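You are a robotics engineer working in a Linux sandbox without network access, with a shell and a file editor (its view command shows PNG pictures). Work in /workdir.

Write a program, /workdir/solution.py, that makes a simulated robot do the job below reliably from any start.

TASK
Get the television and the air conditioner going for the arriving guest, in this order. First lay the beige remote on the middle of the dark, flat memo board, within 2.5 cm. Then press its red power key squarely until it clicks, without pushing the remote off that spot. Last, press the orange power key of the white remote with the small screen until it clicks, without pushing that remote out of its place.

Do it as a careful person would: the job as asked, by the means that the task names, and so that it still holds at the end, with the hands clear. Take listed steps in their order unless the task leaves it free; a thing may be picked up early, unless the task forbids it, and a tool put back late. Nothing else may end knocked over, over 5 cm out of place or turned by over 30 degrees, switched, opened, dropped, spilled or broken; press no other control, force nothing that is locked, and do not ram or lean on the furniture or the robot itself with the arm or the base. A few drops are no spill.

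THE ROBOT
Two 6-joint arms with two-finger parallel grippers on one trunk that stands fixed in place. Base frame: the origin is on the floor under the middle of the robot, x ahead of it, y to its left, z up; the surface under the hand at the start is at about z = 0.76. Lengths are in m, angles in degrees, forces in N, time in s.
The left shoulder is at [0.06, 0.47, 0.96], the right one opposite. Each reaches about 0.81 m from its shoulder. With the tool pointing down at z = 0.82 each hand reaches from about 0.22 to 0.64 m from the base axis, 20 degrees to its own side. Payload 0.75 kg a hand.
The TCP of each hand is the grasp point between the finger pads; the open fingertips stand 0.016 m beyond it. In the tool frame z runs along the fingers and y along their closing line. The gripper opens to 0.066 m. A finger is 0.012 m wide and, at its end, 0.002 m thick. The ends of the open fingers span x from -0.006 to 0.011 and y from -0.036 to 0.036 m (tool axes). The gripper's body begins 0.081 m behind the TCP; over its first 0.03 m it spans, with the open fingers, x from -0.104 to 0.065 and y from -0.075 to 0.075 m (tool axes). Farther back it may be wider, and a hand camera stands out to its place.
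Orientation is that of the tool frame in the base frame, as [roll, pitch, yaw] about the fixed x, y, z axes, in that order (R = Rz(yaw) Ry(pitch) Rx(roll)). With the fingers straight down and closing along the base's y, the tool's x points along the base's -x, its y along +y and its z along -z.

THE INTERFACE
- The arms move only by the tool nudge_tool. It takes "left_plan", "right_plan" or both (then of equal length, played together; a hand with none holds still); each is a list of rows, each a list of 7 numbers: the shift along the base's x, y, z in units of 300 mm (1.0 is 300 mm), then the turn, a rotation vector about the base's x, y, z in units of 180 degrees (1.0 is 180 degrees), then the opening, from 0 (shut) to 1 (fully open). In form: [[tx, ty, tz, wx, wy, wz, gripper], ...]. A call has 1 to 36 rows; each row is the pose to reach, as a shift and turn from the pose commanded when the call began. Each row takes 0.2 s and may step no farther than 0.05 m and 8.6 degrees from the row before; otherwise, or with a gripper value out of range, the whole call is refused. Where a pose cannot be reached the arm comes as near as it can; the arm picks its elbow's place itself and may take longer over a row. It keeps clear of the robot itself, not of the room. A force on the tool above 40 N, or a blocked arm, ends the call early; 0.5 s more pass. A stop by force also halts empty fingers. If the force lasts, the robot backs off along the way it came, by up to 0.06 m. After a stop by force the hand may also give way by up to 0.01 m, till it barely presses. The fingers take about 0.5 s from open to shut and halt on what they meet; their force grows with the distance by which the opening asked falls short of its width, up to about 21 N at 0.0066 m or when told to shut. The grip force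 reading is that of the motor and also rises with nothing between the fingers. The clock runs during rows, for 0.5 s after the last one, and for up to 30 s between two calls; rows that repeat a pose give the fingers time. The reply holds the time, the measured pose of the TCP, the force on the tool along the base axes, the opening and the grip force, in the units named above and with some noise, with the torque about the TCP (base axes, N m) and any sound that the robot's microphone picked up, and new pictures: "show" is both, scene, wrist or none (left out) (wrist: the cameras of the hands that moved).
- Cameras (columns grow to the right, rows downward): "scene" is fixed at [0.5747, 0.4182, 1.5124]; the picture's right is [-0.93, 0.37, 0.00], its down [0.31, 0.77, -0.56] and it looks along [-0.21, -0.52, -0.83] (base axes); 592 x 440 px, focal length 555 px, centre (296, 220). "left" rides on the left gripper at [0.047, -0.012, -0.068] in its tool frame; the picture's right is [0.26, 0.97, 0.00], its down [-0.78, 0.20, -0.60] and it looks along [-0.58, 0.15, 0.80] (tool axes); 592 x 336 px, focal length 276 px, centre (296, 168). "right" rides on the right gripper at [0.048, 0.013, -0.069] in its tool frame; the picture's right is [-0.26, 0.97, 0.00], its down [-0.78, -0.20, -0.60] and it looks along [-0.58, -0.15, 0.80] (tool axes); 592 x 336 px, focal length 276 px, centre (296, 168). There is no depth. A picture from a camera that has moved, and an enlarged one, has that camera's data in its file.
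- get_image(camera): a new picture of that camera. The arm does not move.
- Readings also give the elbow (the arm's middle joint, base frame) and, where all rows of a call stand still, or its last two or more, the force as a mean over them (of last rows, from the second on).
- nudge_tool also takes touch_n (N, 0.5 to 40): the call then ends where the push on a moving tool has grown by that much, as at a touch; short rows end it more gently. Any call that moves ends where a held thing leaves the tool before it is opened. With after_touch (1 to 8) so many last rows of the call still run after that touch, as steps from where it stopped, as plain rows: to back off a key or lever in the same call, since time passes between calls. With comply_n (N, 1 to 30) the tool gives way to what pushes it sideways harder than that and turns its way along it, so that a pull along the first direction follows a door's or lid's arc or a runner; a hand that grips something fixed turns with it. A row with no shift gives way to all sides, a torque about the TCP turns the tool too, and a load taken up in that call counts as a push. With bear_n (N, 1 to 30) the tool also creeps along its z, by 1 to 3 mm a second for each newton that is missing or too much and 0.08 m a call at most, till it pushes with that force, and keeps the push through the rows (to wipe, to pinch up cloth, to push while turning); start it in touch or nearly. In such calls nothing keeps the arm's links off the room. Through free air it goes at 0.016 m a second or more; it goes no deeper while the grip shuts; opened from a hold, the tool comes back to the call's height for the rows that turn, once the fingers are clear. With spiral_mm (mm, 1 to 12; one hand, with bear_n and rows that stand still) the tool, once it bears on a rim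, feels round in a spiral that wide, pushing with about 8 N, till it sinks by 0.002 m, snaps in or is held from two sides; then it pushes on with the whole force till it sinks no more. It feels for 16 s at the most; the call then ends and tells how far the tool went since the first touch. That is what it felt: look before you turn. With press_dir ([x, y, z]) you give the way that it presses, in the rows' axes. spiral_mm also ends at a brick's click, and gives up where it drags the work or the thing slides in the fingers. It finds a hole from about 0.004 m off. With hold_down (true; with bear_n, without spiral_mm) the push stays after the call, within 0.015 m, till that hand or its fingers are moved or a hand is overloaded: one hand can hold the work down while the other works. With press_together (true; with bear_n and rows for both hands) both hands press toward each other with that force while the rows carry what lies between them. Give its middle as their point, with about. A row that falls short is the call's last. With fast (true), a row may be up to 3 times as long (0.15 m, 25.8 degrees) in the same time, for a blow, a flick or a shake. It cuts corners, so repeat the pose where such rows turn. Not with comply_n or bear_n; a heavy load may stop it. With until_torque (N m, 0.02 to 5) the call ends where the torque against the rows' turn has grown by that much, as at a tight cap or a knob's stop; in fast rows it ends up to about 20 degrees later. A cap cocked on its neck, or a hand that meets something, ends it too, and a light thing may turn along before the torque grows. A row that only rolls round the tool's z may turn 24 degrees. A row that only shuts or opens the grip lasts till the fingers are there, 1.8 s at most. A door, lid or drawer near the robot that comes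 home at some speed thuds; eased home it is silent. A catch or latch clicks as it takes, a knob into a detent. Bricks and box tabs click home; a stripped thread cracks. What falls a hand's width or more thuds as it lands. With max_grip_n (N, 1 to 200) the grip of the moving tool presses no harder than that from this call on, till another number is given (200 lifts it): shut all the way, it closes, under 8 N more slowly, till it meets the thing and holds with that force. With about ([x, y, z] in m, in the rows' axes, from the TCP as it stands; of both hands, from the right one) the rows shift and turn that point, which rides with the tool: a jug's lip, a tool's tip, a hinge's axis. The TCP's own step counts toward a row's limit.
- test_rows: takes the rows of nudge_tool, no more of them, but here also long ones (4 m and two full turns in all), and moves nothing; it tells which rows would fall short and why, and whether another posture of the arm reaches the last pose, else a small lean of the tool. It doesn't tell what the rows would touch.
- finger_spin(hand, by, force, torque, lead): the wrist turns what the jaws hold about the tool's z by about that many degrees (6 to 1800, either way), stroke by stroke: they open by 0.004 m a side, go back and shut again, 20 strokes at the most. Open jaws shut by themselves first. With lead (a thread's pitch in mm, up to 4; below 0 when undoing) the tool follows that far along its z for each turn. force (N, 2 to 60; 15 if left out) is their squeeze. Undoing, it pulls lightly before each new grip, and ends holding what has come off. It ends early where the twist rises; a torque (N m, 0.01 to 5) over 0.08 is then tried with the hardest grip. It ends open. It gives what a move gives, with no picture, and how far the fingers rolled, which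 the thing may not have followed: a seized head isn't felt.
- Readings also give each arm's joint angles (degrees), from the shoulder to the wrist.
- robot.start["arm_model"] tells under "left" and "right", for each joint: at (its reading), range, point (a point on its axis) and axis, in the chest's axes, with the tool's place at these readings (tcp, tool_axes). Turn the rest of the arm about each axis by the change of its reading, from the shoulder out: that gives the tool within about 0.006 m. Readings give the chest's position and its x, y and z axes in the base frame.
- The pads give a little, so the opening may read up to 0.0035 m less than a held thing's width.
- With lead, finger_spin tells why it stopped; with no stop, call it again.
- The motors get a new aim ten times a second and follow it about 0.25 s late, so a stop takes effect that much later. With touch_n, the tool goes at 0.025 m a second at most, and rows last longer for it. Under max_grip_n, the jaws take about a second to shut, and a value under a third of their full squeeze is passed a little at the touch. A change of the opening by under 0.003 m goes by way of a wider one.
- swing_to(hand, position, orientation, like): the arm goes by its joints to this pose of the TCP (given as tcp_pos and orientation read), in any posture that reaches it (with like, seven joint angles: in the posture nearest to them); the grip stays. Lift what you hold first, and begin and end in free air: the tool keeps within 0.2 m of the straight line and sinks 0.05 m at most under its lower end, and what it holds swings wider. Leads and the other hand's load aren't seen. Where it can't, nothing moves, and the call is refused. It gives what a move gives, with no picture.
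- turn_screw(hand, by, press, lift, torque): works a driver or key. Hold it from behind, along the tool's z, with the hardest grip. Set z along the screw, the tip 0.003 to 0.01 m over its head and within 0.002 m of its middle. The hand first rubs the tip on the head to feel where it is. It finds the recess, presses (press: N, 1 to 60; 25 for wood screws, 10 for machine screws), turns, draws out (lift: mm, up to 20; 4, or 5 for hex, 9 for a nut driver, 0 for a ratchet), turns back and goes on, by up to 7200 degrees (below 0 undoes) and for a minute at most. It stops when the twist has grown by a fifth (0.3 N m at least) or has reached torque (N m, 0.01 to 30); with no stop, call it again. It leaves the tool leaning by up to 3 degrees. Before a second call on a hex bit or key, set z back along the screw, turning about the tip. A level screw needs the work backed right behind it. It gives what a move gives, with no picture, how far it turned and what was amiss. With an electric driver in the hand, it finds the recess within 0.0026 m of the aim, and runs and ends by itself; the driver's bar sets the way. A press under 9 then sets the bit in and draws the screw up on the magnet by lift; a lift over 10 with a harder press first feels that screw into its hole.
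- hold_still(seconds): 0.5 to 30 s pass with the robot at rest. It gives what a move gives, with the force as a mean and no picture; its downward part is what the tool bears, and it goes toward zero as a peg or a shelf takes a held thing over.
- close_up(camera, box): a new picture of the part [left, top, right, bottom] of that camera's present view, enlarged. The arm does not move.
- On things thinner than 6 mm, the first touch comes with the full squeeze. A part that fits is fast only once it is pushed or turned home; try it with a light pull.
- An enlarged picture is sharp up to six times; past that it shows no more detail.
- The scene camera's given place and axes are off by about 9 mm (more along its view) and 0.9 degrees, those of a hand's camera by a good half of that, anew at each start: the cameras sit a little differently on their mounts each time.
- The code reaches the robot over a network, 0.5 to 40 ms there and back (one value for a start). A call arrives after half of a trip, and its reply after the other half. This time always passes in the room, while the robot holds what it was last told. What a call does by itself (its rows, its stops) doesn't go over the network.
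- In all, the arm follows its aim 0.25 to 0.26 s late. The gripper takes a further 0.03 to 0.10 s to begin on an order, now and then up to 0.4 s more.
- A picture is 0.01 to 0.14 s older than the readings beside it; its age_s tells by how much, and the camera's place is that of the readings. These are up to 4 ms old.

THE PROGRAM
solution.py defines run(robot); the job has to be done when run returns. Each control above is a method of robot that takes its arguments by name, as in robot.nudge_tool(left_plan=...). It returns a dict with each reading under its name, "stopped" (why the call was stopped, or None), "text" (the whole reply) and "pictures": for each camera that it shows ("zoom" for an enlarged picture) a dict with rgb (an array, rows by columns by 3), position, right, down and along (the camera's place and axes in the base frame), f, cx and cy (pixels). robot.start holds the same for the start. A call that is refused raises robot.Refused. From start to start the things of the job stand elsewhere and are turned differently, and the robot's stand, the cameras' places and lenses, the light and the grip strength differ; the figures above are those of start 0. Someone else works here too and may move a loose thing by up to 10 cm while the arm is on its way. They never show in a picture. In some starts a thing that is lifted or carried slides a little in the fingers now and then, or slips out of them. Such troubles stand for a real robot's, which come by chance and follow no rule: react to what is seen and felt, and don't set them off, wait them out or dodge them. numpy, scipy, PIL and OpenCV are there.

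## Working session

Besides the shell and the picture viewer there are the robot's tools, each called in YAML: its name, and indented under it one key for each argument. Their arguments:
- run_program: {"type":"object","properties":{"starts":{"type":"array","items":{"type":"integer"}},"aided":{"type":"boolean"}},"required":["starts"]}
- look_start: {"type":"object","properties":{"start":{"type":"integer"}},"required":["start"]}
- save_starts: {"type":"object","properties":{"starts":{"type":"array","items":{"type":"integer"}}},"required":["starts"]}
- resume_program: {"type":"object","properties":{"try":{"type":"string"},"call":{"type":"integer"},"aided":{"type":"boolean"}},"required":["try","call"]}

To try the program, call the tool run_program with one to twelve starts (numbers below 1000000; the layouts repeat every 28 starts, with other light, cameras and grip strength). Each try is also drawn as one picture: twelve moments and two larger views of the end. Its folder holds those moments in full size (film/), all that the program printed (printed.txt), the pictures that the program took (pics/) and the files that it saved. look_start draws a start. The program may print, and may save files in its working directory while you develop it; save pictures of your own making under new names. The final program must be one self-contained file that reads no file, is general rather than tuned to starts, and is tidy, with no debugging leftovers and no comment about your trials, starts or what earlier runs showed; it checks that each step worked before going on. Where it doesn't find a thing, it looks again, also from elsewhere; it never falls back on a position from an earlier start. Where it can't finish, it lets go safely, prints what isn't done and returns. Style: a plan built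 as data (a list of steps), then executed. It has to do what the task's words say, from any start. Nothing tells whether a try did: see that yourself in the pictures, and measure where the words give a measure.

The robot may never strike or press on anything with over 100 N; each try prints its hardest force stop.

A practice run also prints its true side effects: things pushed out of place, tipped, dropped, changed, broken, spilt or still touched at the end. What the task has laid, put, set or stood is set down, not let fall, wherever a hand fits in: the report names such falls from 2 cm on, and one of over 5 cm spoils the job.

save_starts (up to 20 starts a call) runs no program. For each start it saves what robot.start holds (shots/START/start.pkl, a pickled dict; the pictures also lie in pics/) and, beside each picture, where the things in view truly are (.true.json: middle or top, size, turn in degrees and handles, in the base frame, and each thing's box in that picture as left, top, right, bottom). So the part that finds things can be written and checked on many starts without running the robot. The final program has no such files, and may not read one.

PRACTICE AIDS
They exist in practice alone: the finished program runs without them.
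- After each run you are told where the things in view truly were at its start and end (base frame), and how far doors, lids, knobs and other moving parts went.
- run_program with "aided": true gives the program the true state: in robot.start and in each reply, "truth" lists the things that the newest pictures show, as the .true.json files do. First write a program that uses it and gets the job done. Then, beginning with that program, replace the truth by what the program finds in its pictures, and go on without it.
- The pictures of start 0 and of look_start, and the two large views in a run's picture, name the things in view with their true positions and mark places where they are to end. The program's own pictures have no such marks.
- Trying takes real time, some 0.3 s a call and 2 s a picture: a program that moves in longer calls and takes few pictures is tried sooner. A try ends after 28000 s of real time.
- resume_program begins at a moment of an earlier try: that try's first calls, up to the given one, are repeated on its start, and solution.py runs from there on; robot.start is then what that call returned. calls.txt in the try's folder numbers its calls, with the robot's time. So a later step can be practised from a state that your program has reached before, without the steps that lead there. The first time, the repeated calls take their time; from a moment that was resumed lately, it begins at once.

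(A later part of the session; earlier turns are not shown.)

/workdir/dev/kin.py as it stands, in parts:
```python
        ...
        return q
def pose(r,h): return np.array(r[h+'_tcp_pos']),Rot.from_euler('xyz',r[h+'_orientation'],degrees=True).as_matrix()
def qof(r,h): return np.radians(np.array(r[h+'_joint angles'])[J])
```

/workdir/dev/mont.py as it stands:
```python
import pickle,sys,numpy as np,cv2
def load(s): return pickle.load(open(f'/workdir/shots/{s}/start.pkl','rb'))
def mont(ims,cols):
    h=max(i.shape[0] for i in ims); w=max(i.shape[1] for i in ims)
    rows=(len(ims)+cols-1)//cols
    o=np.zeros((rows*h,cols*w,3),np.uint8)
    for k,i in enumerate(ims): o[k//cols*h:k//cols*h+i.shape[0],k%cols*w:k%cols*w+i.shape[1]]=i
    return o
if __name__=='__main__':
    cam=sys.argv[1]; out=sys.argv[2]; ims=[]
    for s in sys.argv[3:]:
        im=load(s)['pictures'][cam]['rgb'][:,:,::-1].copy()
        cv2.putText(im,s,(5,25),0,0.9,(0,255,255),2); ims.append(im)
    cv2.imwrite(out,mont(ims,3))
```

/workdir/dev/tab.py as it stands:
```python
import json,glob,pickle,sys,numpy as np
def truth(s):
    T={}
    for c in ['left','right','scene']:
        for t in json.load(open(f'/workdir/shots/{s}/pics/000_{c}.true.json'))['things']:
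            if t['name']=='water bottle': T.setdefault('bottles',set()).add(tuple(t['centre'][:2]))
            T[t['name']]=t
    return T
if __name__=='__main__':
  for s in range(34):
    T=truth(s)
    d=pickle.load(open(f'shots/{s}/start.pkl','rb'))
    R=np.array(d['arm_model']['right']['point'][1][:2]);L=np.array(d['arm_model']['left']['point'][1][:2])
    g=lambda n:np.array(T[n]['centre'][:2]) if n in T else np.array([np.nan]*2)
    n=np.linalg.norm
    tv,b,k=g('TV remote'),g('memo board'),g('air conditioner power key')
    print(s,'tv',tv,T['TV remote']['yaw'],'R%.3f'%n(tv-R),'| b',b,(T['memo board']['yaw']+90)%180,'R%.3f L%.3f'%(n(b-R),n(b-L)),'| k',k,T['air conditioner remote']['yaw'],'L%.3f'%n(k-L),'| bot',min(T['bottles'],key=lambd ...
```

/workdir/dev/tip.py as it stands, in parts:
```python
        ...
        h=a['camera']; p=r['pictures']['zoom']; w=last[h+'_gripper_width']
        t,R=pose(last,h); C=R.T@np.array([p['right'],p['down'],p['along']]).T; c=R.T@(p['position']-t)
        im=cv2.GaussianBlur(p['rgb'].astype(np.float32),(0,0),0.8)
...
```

```bash
mkdir -p /workdir/src; cd /workdir; cat > src/a_base.py <<'E'
"""Lay the beige remote on the memo board, press its power key, then press the white remote's.

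The scene camera finds the things and the obstacles. The hand cameras, calibrated on their own
fingertips, guide every grasp, set-down and key press. Lengths are in m, angles in rad.
"""
from dataclasses import dataclass, field

import cv2
import numpy as np
from scipy.spatial.transform import Rotation

DEG = np.pi / 180
DESK_Z = 0.76
UP = np.array([0.0, 0.0, 1.0])


class Setback(Exception):
    """A step did not work out; it may be tried again after a fresh look."""


class GiveUp(Exception):
    """The job cannot be finished safely."""


# ---------------------------------------------------------------- poses (4 x 4 matrices)

def make_pose(position=(0, 0, 0), turn=(0, 0, 0)):
    """Pose(s) from position(s) and rotation vector(s)."""
    position, turn = np.broadcast_arrays(np.asarray(position, float), np.asarray(turn, float))
    pose = np.zeros(position.shape[:-1] + (4, 4))
    matrices = Rotation.from_rotvec(turn.reshape(-1, 3).copy()).as_matrix()
    pose[..., :3, :3] = matrices.reshape(position.shape + (3,))
    pose[..., :3, 3] = position
    pose[..., 3, 3] = 1
    return pose


def turn_about(axis, angle):
    return make_pose(turn=np.multiply.outer(angle, np.eye(3)["xyz".index(axis)]))


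def flat_pose(x, y, z, yaw):
    return make_pose(np.stack(np.broadcast_arrays(x, y, z), -1), np.multiply.outer(yaw, UP))


def transform(pose, points):
    return np.asarray(points) @ np.swapaxes(pose[..., :3, :3], -1, -2) + pose[..., None, :3, 3]


def point_of(pose, point):
    return pose[..., :3, :3] @ np.asarray(point, float) + pose[..., :3, 3]


def adjusted(pose, change):
    """The pose shifted by change[:3] and turned about its own origin by change[3:], in base axes."""
    result = make_pose(turn=change[3:]) @ pose
    result[:3, 3] = pose[:3, 3] + change[:3]
    return result


def difference(pose, other):
    """The change with which adjusted() takes other to pose."""
    turn = Rotation.from_matrix(pose[:3, :3] @ other[:3, :3].T).as_rotvec()
    return np.r_[pose[:3, 3] - other[:3, 3], turn]


def shifted(pose, shift):
    return make_pose(shift) @ pose


def yaw_of(pose):
    return np.arctan2(pose[..., 1, 0], pose[..., 0, 0])


def wrapped(angle):
    return (angle + np.pi) % (2 * np.pi) - np.pi


def gap_between(pose, other):
    """Level distance between the origins."""
    return np.linalg.norm(pose[..., :2, 3] - other[..., :2, 3], axis=-1)

E
cat > src/b_models.py <<'E'

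# ---------------------------------------------------------------- what the things look like

PALE = [(0, 1, 0), (0.7, 0, -0.7)]
DARK = [(-0.5, -0.8, -0.3)]
WARM = [(0.2, -0.7, -0.7)]
SLATE = [(-0.8, 0.2, 0.55)]
BLACK = [(-1, 0, 0)]


@dataclass
class Part:
    """A convex solid, and the colour steps (inside minus outside) that may mark its outline."""
    points: np.ndarray
    steps: list


@dataclass
class Thing:
    """Origin: the middle of its underside; x runs along its length."""
    name: str
    size: tuple
    parts: list
    key: tuple = None
    dark_patch: tuple = None


def rounded_ring(length, width, radius, z, middle=(0, 0)):
    angle = np.concatenate([np.linspace(k, k + 1, 5) for k in range(4)]) * np.pi / 2
    sx, sy = np.repeat([1, -1, -1, 1], 5), np.repeat([1, 1, -1, -1], 5)
    return np.c_[middle[0] + sx * (length / 2 - radius) + radius * np.cos(angle),
                 middle[1] + sy * (width / 2 - radius) + radius * np.sin(angle), np.full(20, z)]


def slab(size, radius, bevel, steps):
    length, width, height = size
    levels = [(0, 1), (0.3, 0.3), (1, 0)]
    rings = [rounded_ring(length - 2 * inset * bevel, width - 2 * inset * bevel, radius - inset * bevel, z)
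             for depth, inset in levels for z in (depth * bevel, height - depth * bevel)]
    return Part(np.vstack(rings), steps)


def button(middle, length, width, radius, foot, top, steps):
    return Part(np.vstack([rounded_ring(length, width, radius, z, middle) for z in (foot, top)]), steps)

E
cat > src/c_vision.py <<'E'

# ---------------------------------------------------------------- pictures and outline fitting

class View:
    """A picture with its camera's pose (x right, y down, z ahead)."""

    def __init__(self, picture, pose=None):
        self.rgb = cv2.GaussianBlur(picture["rgb"].astype(np.float32), (0, 0), 0.7)
        self.pose = camera_pose(picture) if pose is None else pose
        self.f = picture["f"]
        self.centre = np.array([picture["cx"], picture["cy"]]) - 0.5
        self.clear = np.zeros(self.rgb.shape[:2], np.uint8)
        self.clear[2:-2, 2:-2] = 1

    def pixels(self, points):
        local = (points - self.pose[:3, 3]) @ self.pose[:3, :3]
        return self.centre + self.f * local[..., :2] / np.maximum(local[..., 2:], 0.005)

    def on_level(self, pixels, z):
        """Where the rays through these pixels meet the height z."""
        flat = (np.asarray(pixels, float) - self.centre) / self.f
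        rays = flat @ self.pose[:3, :2].T + self.pose[:3, 2]
        return self.pose[:3, 3] + rays * (z - self.pose[2, 3]) / rays[..., 2:]

    def sample(self, pixels, image=None):
        pixels = np.clip(pixels, -9, 9999).astype(np.float32)
        return cv2.remap(self.rgb if image is None else image, pixels, None, cv2.INTER_LINEAR)

    def hide(self, points, margin=3):
        """Leave out what lies behind the convex solid with these corners."""
        hull = cv2.convexHull(np.clip(self.pixels(points), -9999, 9999).astype(np.int32))
        cv2.fillConvexPoly(self.clear, hull, 0)
        cv2.polylines(self.clear, [hull], True, 0, 2 * margin)


def camera_pose(picture):
    pose = make_pose(picture["position"])
    axes = np.array([picture["right"], picture["down"], picture["along"]]).T
    pose[:3, :3] = Rotation.from_matrix(axes).as_matrix()
    return pose


def outline(view, pose, part):
    """Evenly spread points of a part's outline that are in view: own coordinates, pixels, normals."""
    pixels = view.pixels(transform(pose, part.points))
    start = cv2.convexHull(pixels.astype(np.float32), returnPoints=False)[:, 0]
    end = np.roll(start, -1)
    sides = pixels[end] - pixels[start]
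    lengths = np.linalg.norm(sides, axis=1) + 1e-9
    reached = np.cumsum(lengths)
    marks = np.arange(0, reached[-1], np.clip(np.sqrt(reached[-1]) / 4, 2, 10))
    side = np.searchsorted(reached, marks)
    share = 1 - (reached[side] - marks)[:, None] / lengths[side, None]
    depth = (transform(pose, part.points) - view.pose[:3, 3]) @ view.pose[:3, 2]
    near, far = np.maximum(depth[start[side], None], 0.005), np.maximum(depth[end[side], None], 0.005)
    weight = share * near / (share * near + (1 - share) * far)
    points = (1 - weight) * part.points[start[side]] + weight * part.points[end[side]]
    spots = pixels[start[side]] + share * sides[side]
    normals = sides[side, ::-1] * [1, -1] / lengths[side, None]
    seen = view.sample(spots[None], view.clear)[0] > 0
    return points[seen], spots[seen], normals[seen]


def edge_offsets(view, spots, normals, steps, reach):
    """How far along each normal the fitting colour step lies, in pixels; nan where there is none."""
    along = np.arange(-reach - 1.5, reach + 1.6, 0.5)
    rays = spots[:, None] + along[:, None] * normals[:, None]
    aside = normals[:, None, ::-1] * [1, -1]
    colours = sum(view.sample(rays + k * aside) for k in (-1, 0, 1)) / 3
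    strength = ((colours[:, :-4] - colours[:, 4:]) @ np.array(steps).T).max(-1)
    strength *= view.sample(rays[:, 2:-2], view.clear)
    before, here, after = strength[:, :-2], strength[:, 1:-1], strength[:, 2:]
    along = along[3:-3]
    merit = np.where((here > before) & (here >= after) & (here > 6),
                     np.sqrt(np.abs(here)) * np.exp(-0.7 * (along / reach) ** 2), 0)
    best = np.arange(len(spots)), merit.argmax(1)
    bend = np.minimum(before[best] - 2 * here[best] + after[best], -1e-6)
    offsets = along[best[1]] + 0.25 * (before[best] - after[best]) / bend
    return np.where(merit[best] > 0, offsets, np.nan)


def match_edges(views, pose, parts, reach):
    """Per view: outline points, their normals, the edges found for them and their parts' numbers."""
    matches = []
    for view in views:
        found = [(np.zeros((0, 3)), np.zeros((0, 2)), np.zeros((0, 2)), np.zeros(0, int))]
        for number, part in enumerate(parts):
            points, spots, normals = outline(view, pose, part)
            if len(points):
                offsets = edge_offsets(view, spots, normals, part.steps, reach(view))
                found.append((points, normals, spots + offsets[:, None] * normals, np.full(len(points), number)))
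        matches.append([np.concatenate(column) for column in zip(*found)])
    return matches


def edge_errors(views, pose, matches):
    return np.concatenate([((view.pixels(transform(pose, points)) - edges) * normals).sum(1)
                           for view, (points, normals, edges, _) in zip(views, matches)])


@dataclass
class Fit:
    pose: np.ndarray
    seen: np.ndarray
    matched: np.ndarray

    def share(self, parts=slice(None)):
        """The share of the visible outline that lies on an edge of the picture."""
        return self.matched[parts].sum() / max(self.seen[parts].sum(), 1)


def fit_outlines(views, parts, guess, spread, doubt):
    """The pose near guess at which the parts' outlines lie on the pictures' edges.

    spread: how freely each of the six coordinates may leave guess; doubt: how far off it may be.
    """
    pose, spread = guess, np.asarray(spread)
    distance = np.linalg.norm(point_of(guess, parts[0].points.mean(0)) - views[0].pose[:3, 3])
    for shrink in (1, 1, 0.7, 0.5, 0.35, 0.25, 0.15, 0.1, 0, 0):
        def reach(view):
            return np.ceil(np.clip(shrink * doubt * view.f / distance, 2, 40))
        matches = match_edges(views, pose, parts, reach)
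        slack = np.concatenate([np.full(len(match[0]), 0.3 * reach(view)) for view, match in zip(views, matches)])
        for _ in range(3):
            errors = edge_errors(views, pose, matches)
            slopes = np.array([edge_errors(views, adjusted(pose, step), matches) - errors
                               for step in np.eye(6) * 1e-5]).T / 1e-5
            good = np.isfinite(errors)
            weights = 0.3 / (slack[good] ** 2 + errors[good] ** 2)
            normal = slopes[good].T * weights @ slopes[good] + np.diag(spread ** -2.0)
            pull = slopes[good].T @ (weights * errors[good]) + difference(pose, guess) / spread ** 2
            pose = adjusted(pose, -np.linalg.solve(normal, pull))
    numbers = np.concatenate([match[3] for match in matches])
    limits = np.concatenate([np.full(len(match[0]), max(1.0, 0.0004 * view.f / distance))
                             for view, match in zip(views, matches)])
    close = np.abs(np.nan_to_num(edge_errors(views, pose, matches), nan=99)) < limits
    return Fit(pose, np.bincount(numbers, minlength=len(parts)), np.bincount(numbers[close], minlength=len(parts)))

E
cat > dev/geo.py <<'E'
import sys,pickle,numpy as np
exec(''.join(open(f'/workdir/src/{n}.py').read() for n in ('a_base','b_models','c_vision')))
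from mont import mont
np.set_printoptions(precision=2,suppress=True,linewidth=200)
def tv(g):
    g={k:v/1e3 for k,v in g.items()}; H=g['H']; T=H+g['kh']
    P=[slab((g['L'],g['W'],H),g['r'],g['b'],PALE),button((g['px'],-g['py']),g['pl'],g['pw'],g['pr'],H,T,WARM),button((g['px'],g['py']),g['ml'],g['mw'],g['mr'],H,T,DARK)]
    P+=[button((x,y),g['dl'],g['dw'],g['dr'],H,T,DARK) for x in (g['d1'],g['d2']) for y in (-g['dy'],0,g['dy'])]
    return P
TV=dict(L=146,W=38,H=16,r=7,b=2.5,kh=1.6,px=62.6,py=10.7,pl=7.8,pw=8.8,pr=2.8,ml=5.8,mw=8.8,mr=2.8,dl=9.3,dw=9.3,dr=3,d1=47.6,d2=35.2,dy=11.6)
def ac(g):
    g={k:v/1e3 for k,v in g.items()}; H=g['H']; T=H+g['kh']
    return [slab((g['L'],g['W'],H),g['r'],g['b'],PALE),button((g['px'],-g['py']),g['pl'],g['pw'],g['pr'],H,T,WARM),button((g['sx'],0),g['sl'],g['sw'],1e-4,H,H+0.0003,DARK)]
AC=dict(L=156,W=43,H=18,r=8,b=2.5,kh=1.6,px=-30,py=9.5,pl=8.6,pw=12.2,pr=3,sx=49.5,sl=38.5,sw=33)
def draw(view,pose,parts,z=1):
    im=cv2.resize(np.clip(view.rgb[...,::-1],0,255).astype(np.uint8),None,fx=z,fy=z)
    for p in parts:
        for s in outline(view,pose,p)[1]: cv2.circle(im,tuple(np.round((s+.5)*z-.5).astype(int)),0 if z==1 else 1,(0,255,0),-1)
    return im
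def tool(r,h): return make_pose(r[h+'_tcp_pos'],Rotation.from_euler('xyz',r[h+'_orientation'],degrees=True).as_rotvec())
def finger(g,w,sg):
    g={k:v/1e3 for k,v in g.items()}
    return np.array([[x,sg*(w/2+y),0.016-h] for h,xs,ys in ((0,(g['x0'],g['x1']),(g['y0'],g['y1'])),(0.025,(g['x2'],g['x3']),(g['y2'],g['y3']))) for x in xs for y in ys])
FG=dict(x0=-2.2,x1=7.5,y0=0,y1=1.4,x2=-11,x3=16,y2=2,y3=12.5)
def bundle(data,build,g,fixed,spread,iters=3,verbose=True):
    """data: list of [views,pose,extra]"""
    from scipy.optimize import least_squares
    keys=[k for k in g if k not in fixed]
    for it in range(iters):
        rows=[];rhs=[]
        for d in data:
            views,pose,extra=d
            parts=build(g,*extra)
            f=fit_outlines(views,parts,pose,spread,0.003); d[1]=pose=f.pose
            ms=match_edges(views,pose,parts,lambda v:3); e=edge_errors(views,pose,ms); ok=np.isfinite(e)
            Jp=np.array([edge_errors(views,adjusted(pose,s),ms)-e for s in np.eye(6)*1e-5]).T/1e-5
            def sup(parts):
                out=[]
                for v,(pts,nr,ed,nb) in zip(views,ms):
                    o=np.zeros(len(pts))
                    for i,p in enumerate(parts):
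                        m=nb==i; o[m]=(nr[m]@v.pixels(transform(pose,p.points)).T).max(1) if m.any() else 0
                    out.append(o)
                return np.concatenate(out)
            s0=sup(parts)
            Jg=np.array([(sup(build({**g,k:g[k]+0.02},*extra))-sup(build({**g,k:g[k]-0.02},*extra)))/0.04 for k in keys]).T
            w=1/np.sqrt(0.3**2+e[ok]**2); A=np.vstack([Jp[ok]*w[:,None],np.diag(1/np.array(spread))]); B=np.vstack([Jg[ok]*w[:,None],np.zeros((6,len(keys)))]); r=np.r_[e[ok]*w,np.zeros(6)]
            Q=np.linalg.qr(A)[0]; rows.append(B-Q@(Q.T@B)); rhs.append(r-Q@(Q.T@r))
            if it==iters-1 and verbose: print('%.2f/%.2f'%(f.share(),np.median(np.abs(e[ok]))),end=' ')
        B=np.vstack(rows+[np.eye(len(keys))*3]); r=np.concatenate(rhs+[np.zeros(len(keys))])
        dg=-np.linalg.lstsq(B,r,rcond=None)[0]
        g={**g,**{k:round(float(g[k]+x),2) for k,x in zip(keys,dg)}}
    print(); print(g); return g
E
cat > dev/g1.py <<'E'
from geo import *
L=pickle.load(open('runs/005_start6/log.pkl','rb'))
data=[];last=None
for n,a,r in L[1:]:
    if n=='nudge_tool': last=r
    if n=='close_up' and a['box']==[180,60,420,196] and last[a['camera']+'_gripper_width']>0.01:
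        h=a['camera']; v=View(r['pictures']['zoom']); v.pose=np.linalg.inv(tool(last,h))@v.pose
        off=[-0.002,0.0018,-0.0048] if h=='right' else [0.0016,0.0005,0.005]
        data.append([[v],make_pose(off),(last[h+'_gripper_width'],)])
build=lambda g,w:[Part(finger(g,w,s),BLACK) for s in (1,-1)]
for d in data:
    d[1]=fit_outlines(d[0],build(FG,*d[2]),d[1],[.005]*3+[.01]*3,0.005).pose
g=bundle(data,build,FG,['x1','y0','x3'],[.005]*3+[.01]*3,6)
for d in data: print(difference(d[1],np.eye(4))*[1e3,1e3,1e3,57,57,57],d[2])
cv2.imwrite('dev/m1.png',mont([draw(d[0][0],d[1],build(g,*d[2])) for d in data],3))
E
python3 dev/g1.py
```

```text
0.87/0.17 0.67/0.13 0.37/0.31 0.82/0.13 0.56/0.11 0.35/0.17 
{'x0': -2.44, 'x1': 7.5, 'y0': 0, 'y1': 0.73, 'x2': -11.49, 'x3': 16, 'y2': 2.15, 'y3': 12.53}
[-1.45  2.45 -4.9  -0.   -0.18  0.33] (0.0658,)
[-1.45  2.57 -4.68  0.43 -0.89  0.55] (0.0459,)
[-1.2   2.52 -8.44  0.49  0.63 -0.82] (0.0228,)
[ 1.79  1.21  5.68 -0.17 -1.33  0.09] (0.066,)
[ 1.91  1.18  5.85 -0.26 -1.96  0.09] (0.046,)
[ 1.57  0.94  2.5  -0.57 -1.17  0.66] (0.0232,)
```

```bash
cd /workdir; python3 - <<'E'
import re
s=open('src/b_models.py').read()
s=s.replace('''    points: np.ndarray
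    steps: list
''','''    points: np.ndarray
    steps: list
    cut_z: float = -1.0  # below this the solid is only a cut through something larger
''')
open('src/b_models.py','w').write(s)
s=open('src/c_vision.py').read()
s=s.replace("seen = view.sample(spots[None], view.clear)[0] > 0","seen = (view.sample(spots[None], view.clear)[0] > 0) & (points[:, 2] > part.cut_z)")
open('src/c_vision.py','w').write(s)
E
sed -i 's/BLACK) for s/BLACK,-0.0085) for s/' dev/g1.py; python3 dev/g1.py
```

```text
0.87/0.15 0.68/0.13 0.51/0.37 0.81/0.15 0.65/0.11 0.56/0.19 
{'x0': -2.42, 'x1': 7.5, 'y0': 0, 'y1': 0.7, 'x2': -11.46, 'x3': 16, 'y2': 2.03, 'y3': 11.67}
[-1.42  2.5  -4.89  0.1  -0.29  0.39] (0.0658,)
[-1.43  2.65 -4.67  0.66 -0.98  0.65] (0.0459,)
[-1.06  2.58 -8.37  0.73  0.58 -0.69] (0.0228,)
[ 1.87  1.17  5.69 -0.26 -1.65  0.06] (0.066,)
[ 2.03  1.14  5.88 -0.39 -2.38  0.06] (0.046,)
[ 1.89  0.85  0.91 -0.64 -1.45  1.08] (0.0232,)
```

View /workdir/dev/m1.png

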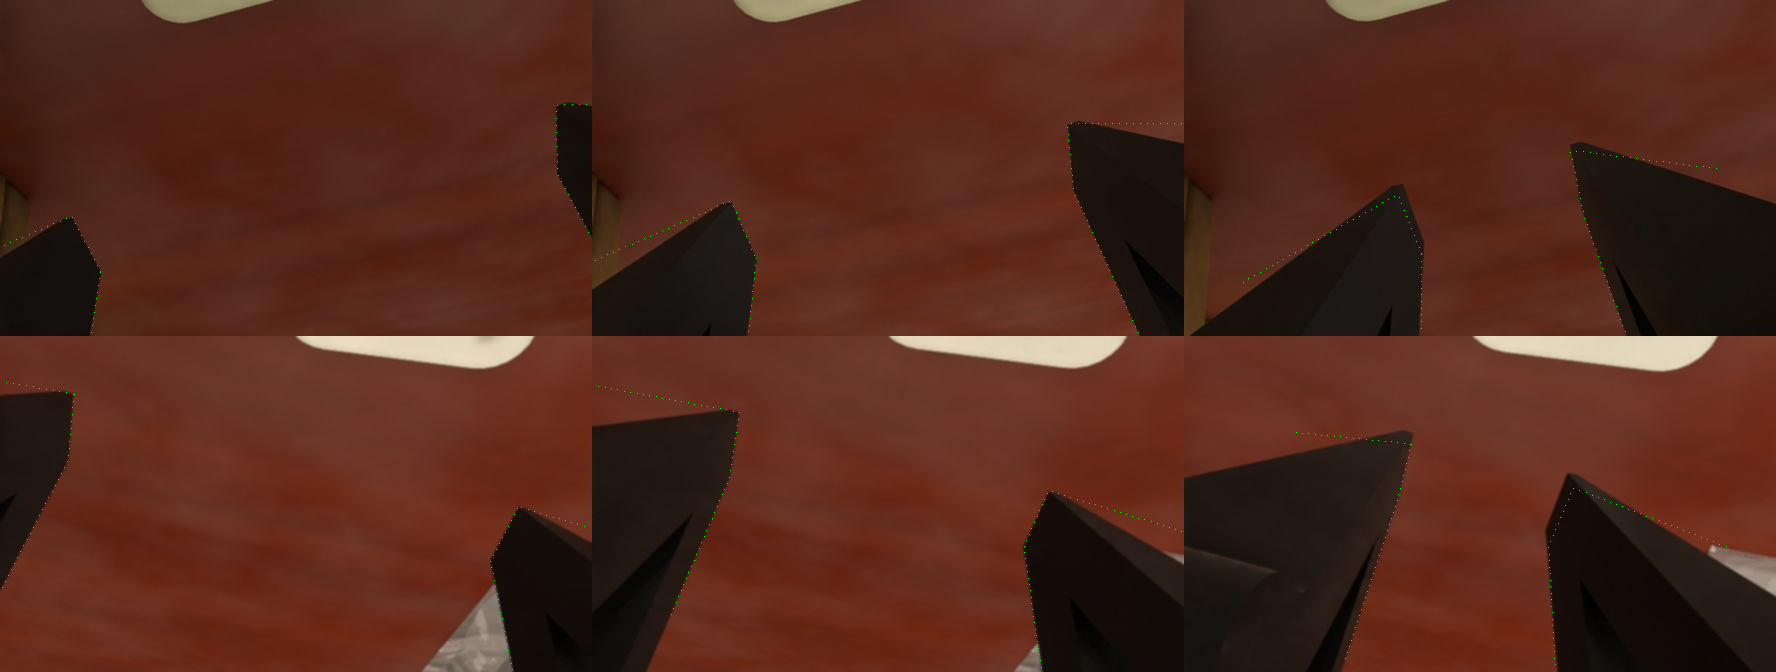

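```bash
cd /workdir; sed -i "s/x3=16,y2=2,y3=12.5/x3=13.6,y2=2,y3=12.5/" dev/geo.py; sed -i "s/\['x1','y0','x3'\]/['x1','y0','y3']/" dev/g1.py; python3 dev/g1.py
```

```text
1.00/0.20 0.99/0.19 0.98/0.19 1.00/0.18 0.95/0.11 0.93/0.12 
{'x0': -2.38, 'x1': 7.5, 'y0': 0, 'y1': 2.12, 'x2': -11.54, 'x3': 12.68, 'y2': 2.24, 'y3': 12.5}
[-1.81  2.57 -4.84  0.24  0.73  0.43] (0.0658,)
[-1.9   2.7  -4.64  0.77  0.22  0.82] (0.0459,)
[-1.65  2.5  -5.06  0.32  0.06  0.54] (0.0228,)
[ 1.64  1.19  5.58 -0.19 -1.27  0.03] (0.066,)
[ 1.13  0.96  6.05 -0.91  0.64 -0.37] (0.046,)
[ 0.59  1.06  6.96 -0.83  0.45 -0.45] (0.0232,)
```

```bash
cd /workdir; cat > src/d_search.py <<'E'

# ---------------------------------------------------------------- searching a picture for things

def redness(rgb):
    return (rgb[..., 0] - rgb[..., 1]) / (rgb[..., 0] + rgb[..., 1] + 8)


def paleness(rgb):
    return np.log(rgb[..., 1] + 10) - 3 * np.clip(redness(rgb), 0.08, 0.4)


def slateness(rgb):
    return -3 * np.clip(redness(rgb), 0.02, 0.3) - np.clip((rgb[..., 1] - 120) / 80, 0, 0.5)


def tanness(rgb):
    yellowness = (rgb[..., 1] - rgb[..., 2]) / (rgb[..., 1] + rgb[..., 2] + 8)
    return np.clip((0.33 - redness(rgb)) / 0.08, 0, 1) * np.clip((yellowness - 0.1) / 0.1, 0, 1)


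def likely_places(view, colour, size, z, middle, radius, count, yaws=np.arange(0, 180, 6) * DEG):
    """Level poses at which a box of this size stands out in colour from all that is around it."""
    length, width, height = size
    cell = max(width / 40, 0.002)
    rim = 0.006 + height / 2
    axis = np.arange(-radius - length / 2 - rim, radius + length / 2 + rim, cell)
    grid = np.stack(np.meshgrid(axis, axis, [height / 2]), -1)[:, :, 0]
    feature = colour(view.rgb)
    found = []
    for yaw in yaws:
        points = transform(flat_pose(*middle[:2], z, yaw), grid)
        pixels = view.pixels(points)
        known = view.sample(pixels, view.clear).astype(np.float32)
        value = view.sample(pixels, feature) * known

        def mean(long, wide, least):
            window = (int(long / cell) | 1, int(wide / cell) | 1)
            share = cv2.blur(known, window)
            return np.where(share > least, cv2.blur(value, window) / np.maximum(share, 1e-3), np.nan)

        ends, flanks = mean(0.008, 0.8 * width, 0.2), mean(0.9 * length, 0.008, 0.2)
        around = [np.roll(strip, sign * round((span / 2 + rim) / cell), across)
                  for strip, span, across in ((ends, length, 1), (flanks, width, 0)) for sign in (1, -1)]
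        known_sides = np.isfinite(around).sum(0)
        usual = np.nansum(around, 0) / np.maximum(known_sides, 1)
        score = mean(0.95 * length, 0.9 * width, 0.25) - (np.fmax.reduce(around) + usual) / 2
        near = np.linalg.norm(points[..., :2] - middle[:2], axis=-1) < radius
        score = np.where(near & (known_sides >= 2) & np.isfinite(score), score, 0).astype(np.float32)
        peaks = (score == cv2.dilate(score, np.ones((9, 9)))) & (score > 0.1)
        found += [(s, *p[:2], yaw) for s, p in zip(score[peaks], points[peaks])]
    places = []
    for _, x, y, yaw in sorted(found, reverse=True):
        pose = flat_pose(x, y, z, yaw)
        if len(places) < count and all(gap_between(pose, other) > 0.8 * width for other in places):
            places.append(pose)
    return places

E
sed -i "s/('a_base','b_models','c_vision')/('a_base','b_models','c_vision','d_search')/" dev/geo.py
cat > dev/g2.py <<'E'
from geo import *
from tab import truth
from mont import load
import time
for s in range(34):
    T=truth(s); v=View(load(s)['pictures']['scene']); out=[]
    t0=time.time()
    for name,col,size in (('TV remote',paleness,(.146,.038,.016)),('air conditioner remote',paleness,(.156,.043,.018)),('memo board',slateness,(.172,.11,.008)),('wooden tray',tanness,(.42,.28,.05))):
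        c=T[name]['centre'] if name in T else [T['night light']['centre'][0]+.145,T['night light']['centre'][1]-.475]
        P=likely_places(v,col,size,0.76,np.array([0.52,0 if 'tray' not in name else -0.4]),0.35,4)
        d=[np.linalg.norm(p[:2,3]-c[:2]) for p in P]; k=int(np.argmin(d))
        out.append('%s #%d/%d %s'%(name[:4],k,len(P),np.round((P[k][:2,3]-c[:2])*1e3)))
    print(s,' | '.join(out),'%.1f'%(time.time()-t0))
E
python3 dev/g2.py
```

```text
0 TV r #0/4 [-13. -28.] | air  #2/4 [-14. -33.] | memo #0/4 [-11. -26.] | wood #0/4 [-19. -29.] 2.8
1 TV r #0/4 [-16.   2.] | air  #0/4 [-18.  -3.] | memo #0/4 [-11.  -3.] | wood #0/1 [-26.   1.] 2.3
2 TV r #2/4 [-9.  2.] | air  #1/4 [-2. -1.] | memo #0/4 [-3.  3.] | wood #0/3 [-10.  19.] 2.5
3 TV r #0/4 [-9.  6.] | air  #0/4 [-6.  2.] | memo #0/4 [-5.  1.] | wood #0/2 [ -7. -15.] 2.6
4 TV r #2/4 [-10.  25.] | air  #1/4 [-9. 22.] | memo #0/4 [-3. 26.] | wood #0/2 [-7. 54.] 2.4
5 TV r #0/4 [-19. -10.] | air  #1/4 [-18.  -5.] | memo #0/4 [-17.  -7.] | wood #0/4 [-28.  20.] 2.8
6 TV r #0/4 [-12. -12.] | air  #3/4 [-9. -5.] | memo #0/4 [-10.  -9.] | wood #0/2 [ -5. -11.] 2.5
7 TV r #0/4 [ -9. -16.] | air  #3/4 [ -8. -17.] | memo #0/4 [ -2. -13.] | wood #1/4 [59. 73.] 2.3
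8 TV r #0/4 [-11. -18.] | air  #0/4 [-9. -6.] | memo #0/4 [ -5. -15.] | wood #0/3 [-21.  -7.] 2.3
9 TV r #0/4 [-18. -12.] | air  #1/4 [-11.  -5.] | memo #0/4 [-15. -10.] | wood #0/2 [ 3. 45.] 2.6
10 TV r #0/4 [-21.  -2.] | air  #0/4 [-22.  -1.] | memo #0/4 [-18.  -3.] | wood #0/2 [-12. -10.] 2.6
11 TV r #0/4 [0. 1.] | air  #0/4 [-3.  7.] | memo #0/4 [-1.  6.] | wood #0/2 [-29.  -6.] 2.4
12 TV r #0/4 [-4. -1.] | air  #0/4 [-8.  2.] | memo #0/4 [-2.  3.] | wood #0/2 [ -0. -15.] 2.4
13 TV r #0/4 [ -1. -11.] | air  #1/4 [ 1. -8.] | memo #0/4 [-1. -6.] | wood #0/3 [1. 6.] 2.4
14 TV r #0/4 [ 3. -2.] | air  #0/4 [4. 2.] | memo #0/4 [ 4. -2.] | wood #0/2 [ -0. -23.] 2.3
15 TV r #0/4 [-17.  -7.] | air  #1/4 [-17.  -0.] | memo #0/4 [-12.  -3.] | wood #1/4 [54. 73.] 2.6
16 TV r #0/4 [-18.  -2.] | air  #1/4 [-16.  -3.] | memo #0/4 [-18.  -1.] | wood #1/4 [-21.  33.] 2.5
17 TV r #0/4 [2. 6.] | air  #1/4 [2. 1.] | memo #0/4 [5. 7.] | wood #0/3 [75. 92.] 2.2
18 TV r #0/4 [-15. -15.] | air  #1/4 [-16. -20.] | memo #0/4 [-13. -12.] | wood #0/3 [-13.   4.] 2.2
19 TV r #0/4 [-9. 14.] | air  #1/4 [-5. 15.] | memo #0/4 [-5.  8.] | wood #0/2 [-35.  13.] 2.5
20 TV r #2/4 [-15.   4.] | air  #2/4 [-12.  -4.] | memo #0/4 [-7.  2.] | wood #0/4 [-17.   7.] 1.6
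21 TV r #0/4 [11.  2.] | air  #1/4 [21.  1.] | memo #0/4 [16. -2.] | wood #0/2 [-15. -16.] 1.8
22 TV r #1/4 [8. 2.] | air  #0/4 [11. -3.] | memo #0/4 [15.  6.] | wood #0/4 [35. 14.] 2.0
23 TV r #2/4 [-22.  -2.] | air  #0/4 [-22.   9.] | memo #0/4 [-15.   3.] | wood #0/1 [-9. 26.] 1.6
24 TV r #0/4 [ 17. 282.] | air  #0/4 [ 7. -3.] | memo #0/4 [16. -7.] | wood #0/2 [-7. 17.] 1.4
25 TV r #0/4 [3. 7.] | air  #0/4 [6. 6.] | memo #0/4 [7. 8.] | wood #0/3 [-0. 18.] 1.7
26 TV r #2/4 [-5. -9.] | air  #2/4 [-9. -7.] | memo #0/4 [-6. -7.] | wood #0/4 [-2. 14.] 1.8
27 TV r #0/4 [ 7. -7.] | air  #1/4 [ 7. -6.] | memo #0/4 [10. -9.] | wood #0/2 [-9. -2.] 1.9
28 TV r #0/4 [-3. 16.] | air  #2/4 [-12.  29.] | memo #0/4 [-3. 22.] | wood #0/3 [-0. 19.] 1.9
29 TV r #0/4 [-26.   0.] | air  #1/4 [-38.  13.] | memo #0/4 [-28.   8.] | wood #0/2 [22. 49.] 1.8
30 TV r #0/4 [ -9. -12.] | air  #1/4 [-9. -5.] | memo #0/4 [-10.  -9.] | wood #0/3 [-14.  -1.] 1.8
31 TV r #0/4 [17. -8.] | air  #0/4 [ 9. -7.] | memo #0/4 [ 17. -10.] | wood #0/3 [ 21. -15.] 1.8
32 TV r #0/4 [-4. -9.] | air  #0/4 [-2. -7.] | memo #0/4 [  0. -12.] | wood #0/4 [64. 40.] 1.9
33 TV r #0/4 [-15.   0.] | air  #0/4 [-16.  -1.] | memo #0/4 [-14.   0.] | wood #0/4 [55. 81.] 1.8
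```

```bash
cd /workdir; cat > dev/g3.py <<'E'
from geo import *
SP=[.02,.02,.015,.06,.06,.1]
def hidef(v,tp,w):
    for sg in (1,-1):
        P=np.array([[x,sg*(w/2+y),0.016-h] for h,xs,ys in ((0,(-.003,.008),(0,.0025)),(.04,(-.018,.018),(.003,.02)),(.06,(-.026,.029),(.004,.026))) for x in xs for y in ys])
        v.hide(transform(tp,P),4)
D={'tv':[],'ac':[]}; ims=[]
for run,offs in (('005_start6',{'right':[-1.8,2.57,-4.84],'left':[1.4,1.1,5.8]}),('003_start0',{'right':[0,0,0]})):
    L=pickle.load(open(f'runs/{run}/log.pkl','rb')); T={t['name']:t for t in L[0][2]['truth']}; last=None; k=0
    for n,a,r in L[1:]:
        if n=='nudge_tool': last=r
        for cam,p in r.get('pictures',{}).items():
            c=a.get('camera',cam)
            if c=='scene' and cam!='zoom': continue
            if c!='scene' and (last[c+'_gripper_width']<0.06 or a.get('box',[0])[0]==180): continue
            v=View(p)
            if c!='scene': hidef(v,tool(last,c)@make_pose(np.array(offs[c])/1e3),last[c+'_gripper_width'])
            for nm,name,build,g,size in (('tv','TV remote',tv,TV,(.146,.038,.016)),('ac','air conditioner remote',ac,AC,(.156,.043,.018))):
                t=T[name]; yaw=(t['yaw']+(-90 if nm=='tv' else 90))*DEG
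                if c!='scene' and (c=='right')!=(nm=='tv'): continue
                p0=flat_pose(*t['centre'][:2],0.76,yaw); best=None
                if c=='scene' and np.abs(v.pixels(p0[:3,3])-[296,220]).max()>250: continue
                for dx in (-.02,-.01,0,.01):
                    for dy in (-.03,-.02,-.01,0,.01):
                        f=fit_outlines([v],build(g),shifted(p0,[dx,dy,0]),SP,0.008)
                        if best is None or f.matched.sum()>best.matched.sum(): best=f
                print(run,c,nm,'%.2f'%best.share(),best.matched,difference(best.pose,p0)*[1e3,1e3,1e3,57,57,57])
                if best.share()>0.5 and best.matched[1]>3: D[nm].append([[v],best.pose,()])
pickle.dump({k:[(d[0][0].__dict__,d[1]) for d in x] for k,x in D.items()},open('dev/D.pkl','wb'))
TV=bundle(D['tv'],tv,TV,['L','H'],SP,5)
AC=bundle(D['ac'],ac,AC,['L','H'],SP,5)
cv2.imwrite('dev/m1.png',mont([draw(d[0][0],d[1],tv(TV)) for d in D['tv'][:6]]+[draw(d[0][0],d[1],ac(AC)) for d in D['ac'][1:7]],3))
E
time python3 dev/g3.py
```

```text
005_start6 scene tv 0.89 [78 43 40 45 46 46 45 45 45] [-1.02 -2.1  12.39  0.32  1.33 -0.68]
005_start6 scene ac 0.91 [94 52 69] [ 8.7  -0.55 19.91 -4.56 -1.91  0.45]
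005_start6 scene tv 0.93 [57 46 43 48 48 48 48 48 48] [-1.02 -2.27 12.06  0.21  1.08 -0.59]
005_start6 scene ac 0.86 [81 55 65] [11.89  2.12 25.31 -0.45 -2.96  0.54]
005_start6 right tv 0.99 [54 18 16 21 21 22 22 22 23] [ 1.04  0.16 10.06 -0.78  1.91 -1.03]
005_start6 right tv 0.86 [24 34 28 36 37 37 36 38 38] [ 4.09 -0.58  3.12  0.39 -0.77 -0.1 ]
005_start6 right tv 0.86 [ 6 24 22 29 29 30 31 31 32] [ 4.12  1.86  2.78 -0.12 -1.29 -0.4 ]
005_start6 right tv 0.88 [16 39 37 43 43 43 44 45 45] [ 4.78  1.87  1.65 -0.59 -1.77 -0.69]
005_start6 right tv 0.81 [41 23 19 21 28 22 24 25 21] [-2.1   3.11  8.55 -0.32  1.21 -0.7 ]
005_start6 right tv 0.89 [69 21 32 35 43 40 35 45 39] [-2.84  3.09  8.98 -0.48  1.07 -0.7 ]
005_start6 right tv 0.89 [ 4 36 34 30 22 13  0  0  0] [ 3.2   3.63  1.99 -0.14 -1.99 -0.49]
005_start6 right tv 0.88 [17 50 48 18  0  0  0  0  0] [ 3.04  3.07  1.51  0.61 -2.34  0.09]
005_start6 right tv 0.86 [ 0 36 34 26 19 10  0  0  0] [ 2.59  3.4   2.14 -0.13 -1.82 -0.55]
005_start6 left ac 0.89 [53 18 39] [-1.67 10.91  1.61  0.3   2.57  3.46]
005_start6 left ac 0.91 [54  0 75] [-4.11 10.7   2.13  2.12  0.72  3.48]
005_start6 left ac 0.88 [29  0 62] [-2.41  5.46 -0.48  1.86  1.9   2.88]
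005_start6 left ac 0.88 [49  0 88] [-2.78  5.22  0.06  2.15  1.73  3.15]
005_start6 left ac 0.69 [29 25 44] [ 1.1   4.2  -2.52  0.1   2.33  2.73]
005_start6 left ac 0.81 [62 25 61] [ 0.94  3.85 -2.26 -1.51  1.53  2.63]
005_start6 left ac 0.93 [19  0 36] [ 2.94  1.09 -8.06  1.92 -4.93  2.72]
005_start6 left ac 0.86 [37  0 29] [ 1.75  1.56 -6.27  0.68 -4.51  1.81]
005_start6 left ac 0.93 [19  0 36] [ 2.9   1.17 -7.77  1.81 -4.8   2.61]
003_start0 scene tv 0.87 [70 35 33 37 37 38 37 37 38] [ -8.43 -21.43   5.95   0.39   1.01   0.21]
003_start0 scene ac 0.77 [105  46  51] [ -6.54 -20.43  17.1   -1.23  -4.02   1.48]
003_start0 right tv 0.92 [68 17 14 16 20 18 16 20 19] [ 1.34 -6.32 -2.49 -1.2   1.31  2.87]
003_start0 right tv 0.82 [16 32 28 35 35 35 33 36 36] [  5.93  -8.18 -10.43  -1.72  -1.28   3.93]
003_start0 right tv 0.83 [63 20 17 20 27 21 20 29 21] [ 0.46 -4.21 -4.96 -3.5   1.1   3.02]
003_start0 right tv 0.83 [61 36 27 31 40 36 30 39 38] [-0.4  -4.13 -4.38 -3.49  1.36  3.1 ]
003_start0 scene tv 0.87 [83 40 38 43 43 43 43 43 43] [ -8.32 -21.19   5.81   0.98   0.64   0.26]
003_start0 scene tv 0.97 [83 17 15 15 19 20 15 19 19] [ -8.3  -22.41   5.38  -1.56   0.78   0.28]
0.97/0.17 0.97/0.19 1.00/0.08 1.00/0.10 1.00/0.09 1.00/0.13 1.00/0.16 1.00/0.24 1.00/0.12 0.94/0.20 1.00/0.12 1.00/0.11 1.00/0.19 1.00/0.25 1.00/0.20 1.00/0.28 0.99/0.15 1.00/0.12 
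{'L': 146, 'W': 38.61, 'H': 16, 'r': 6.37, 'b': 2.9, 'kh': 1.16, 'px': 62.14, 'py': 10.21, 'pl': 7.93, 'pw': 8.82, 'pr': 3.0, 'ml': 5.96, 'mw': 8.75, 'mr': 2.93, 'dl': 9.4, 'dw': 8.8, 'dr': 2.99, 'd1': 47.36, 'd2': 35.04, 'dy': 11.15}
0.95/0.17 0.94/0.25 0.89/0.28 0.78/0.23 0.85/0.29 0.91/0.09 
{'L': 156, 'W': 43.55, 'H': 18, 'r': 7.55, 'b': 0.98, 'kh': 1.55, 'px': -29.41, 'py': 9.42, 'pl': 9.06, 'pw': 12.33, 'pr': 3.05, 'sx': 50.36, 'sl': 37.87, 'sw': 33.28}
real	0m28.156s
user	0m28.948s
sys	0m0.259s
```

```bash
cd /workdir; cat > dev/g4.py <<'E'
import numpy as np
from tab import truth
from collections import defaultdict
O=defaultdict(list)
for s in range(28):
    T=truth(s)
    for n,t in T.items():
        if 'key' in n:
            tv=n.startswith('TV') or 'channel' in n or 'volume' in n
            r=T['TV remote' if tv else 'air conditioner remote']; a=np.radians(r['yaw']+(-90 if tv else 90))
            d=np.array(t['centre'][:2])-r['centre'][:2]
            O[n].append([d@[np.cos(a),np.sin(a)],d@[-np.sin(a),np.cos(a)]])
for n,o in sorted(O.items()): print(n,len(o),np.round(np.mean(o,0)*1e3,2))
E
python3 dev/g4.py
```

```text
TV menu key 1 [48.  0.]
TV power key 19 [ 63.   -10.79]
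TV remote key 0 9 [-36.   0.]
TV remote key 3 2 [ 15. -12.]
TV remote key 4 2 [-2.  11.5]
TV remote key 5 5 [-2.  0.]
TV remote key 6 6 [ -2.   -11.67]
TV remote key 7 6 [-19.    11.33]
TV remote key 8 7 [-19.   0.]
TV remote key 9 7 [-19.   -11.86]
air conditioner power key 28 [-29.97  -9.39]
channel down key 2 [ 36. -12.]
channel up key 3 [ 48. -12.]
cooler key 12 [7.95 9.42]
display light key 8 [-51.1   -9.55]
fan speed key 11 [-10.79   9.52]
last channel key 2 [36.  0.]
mode key 10 [-29.94   9.6 ]
sleep key 8 [-51.13   9.73]
swing key 13 [-11.16  -9.56]
volume down key 3 [36. 11.]
warmer key 13 [ 8.05 -9.62]
```

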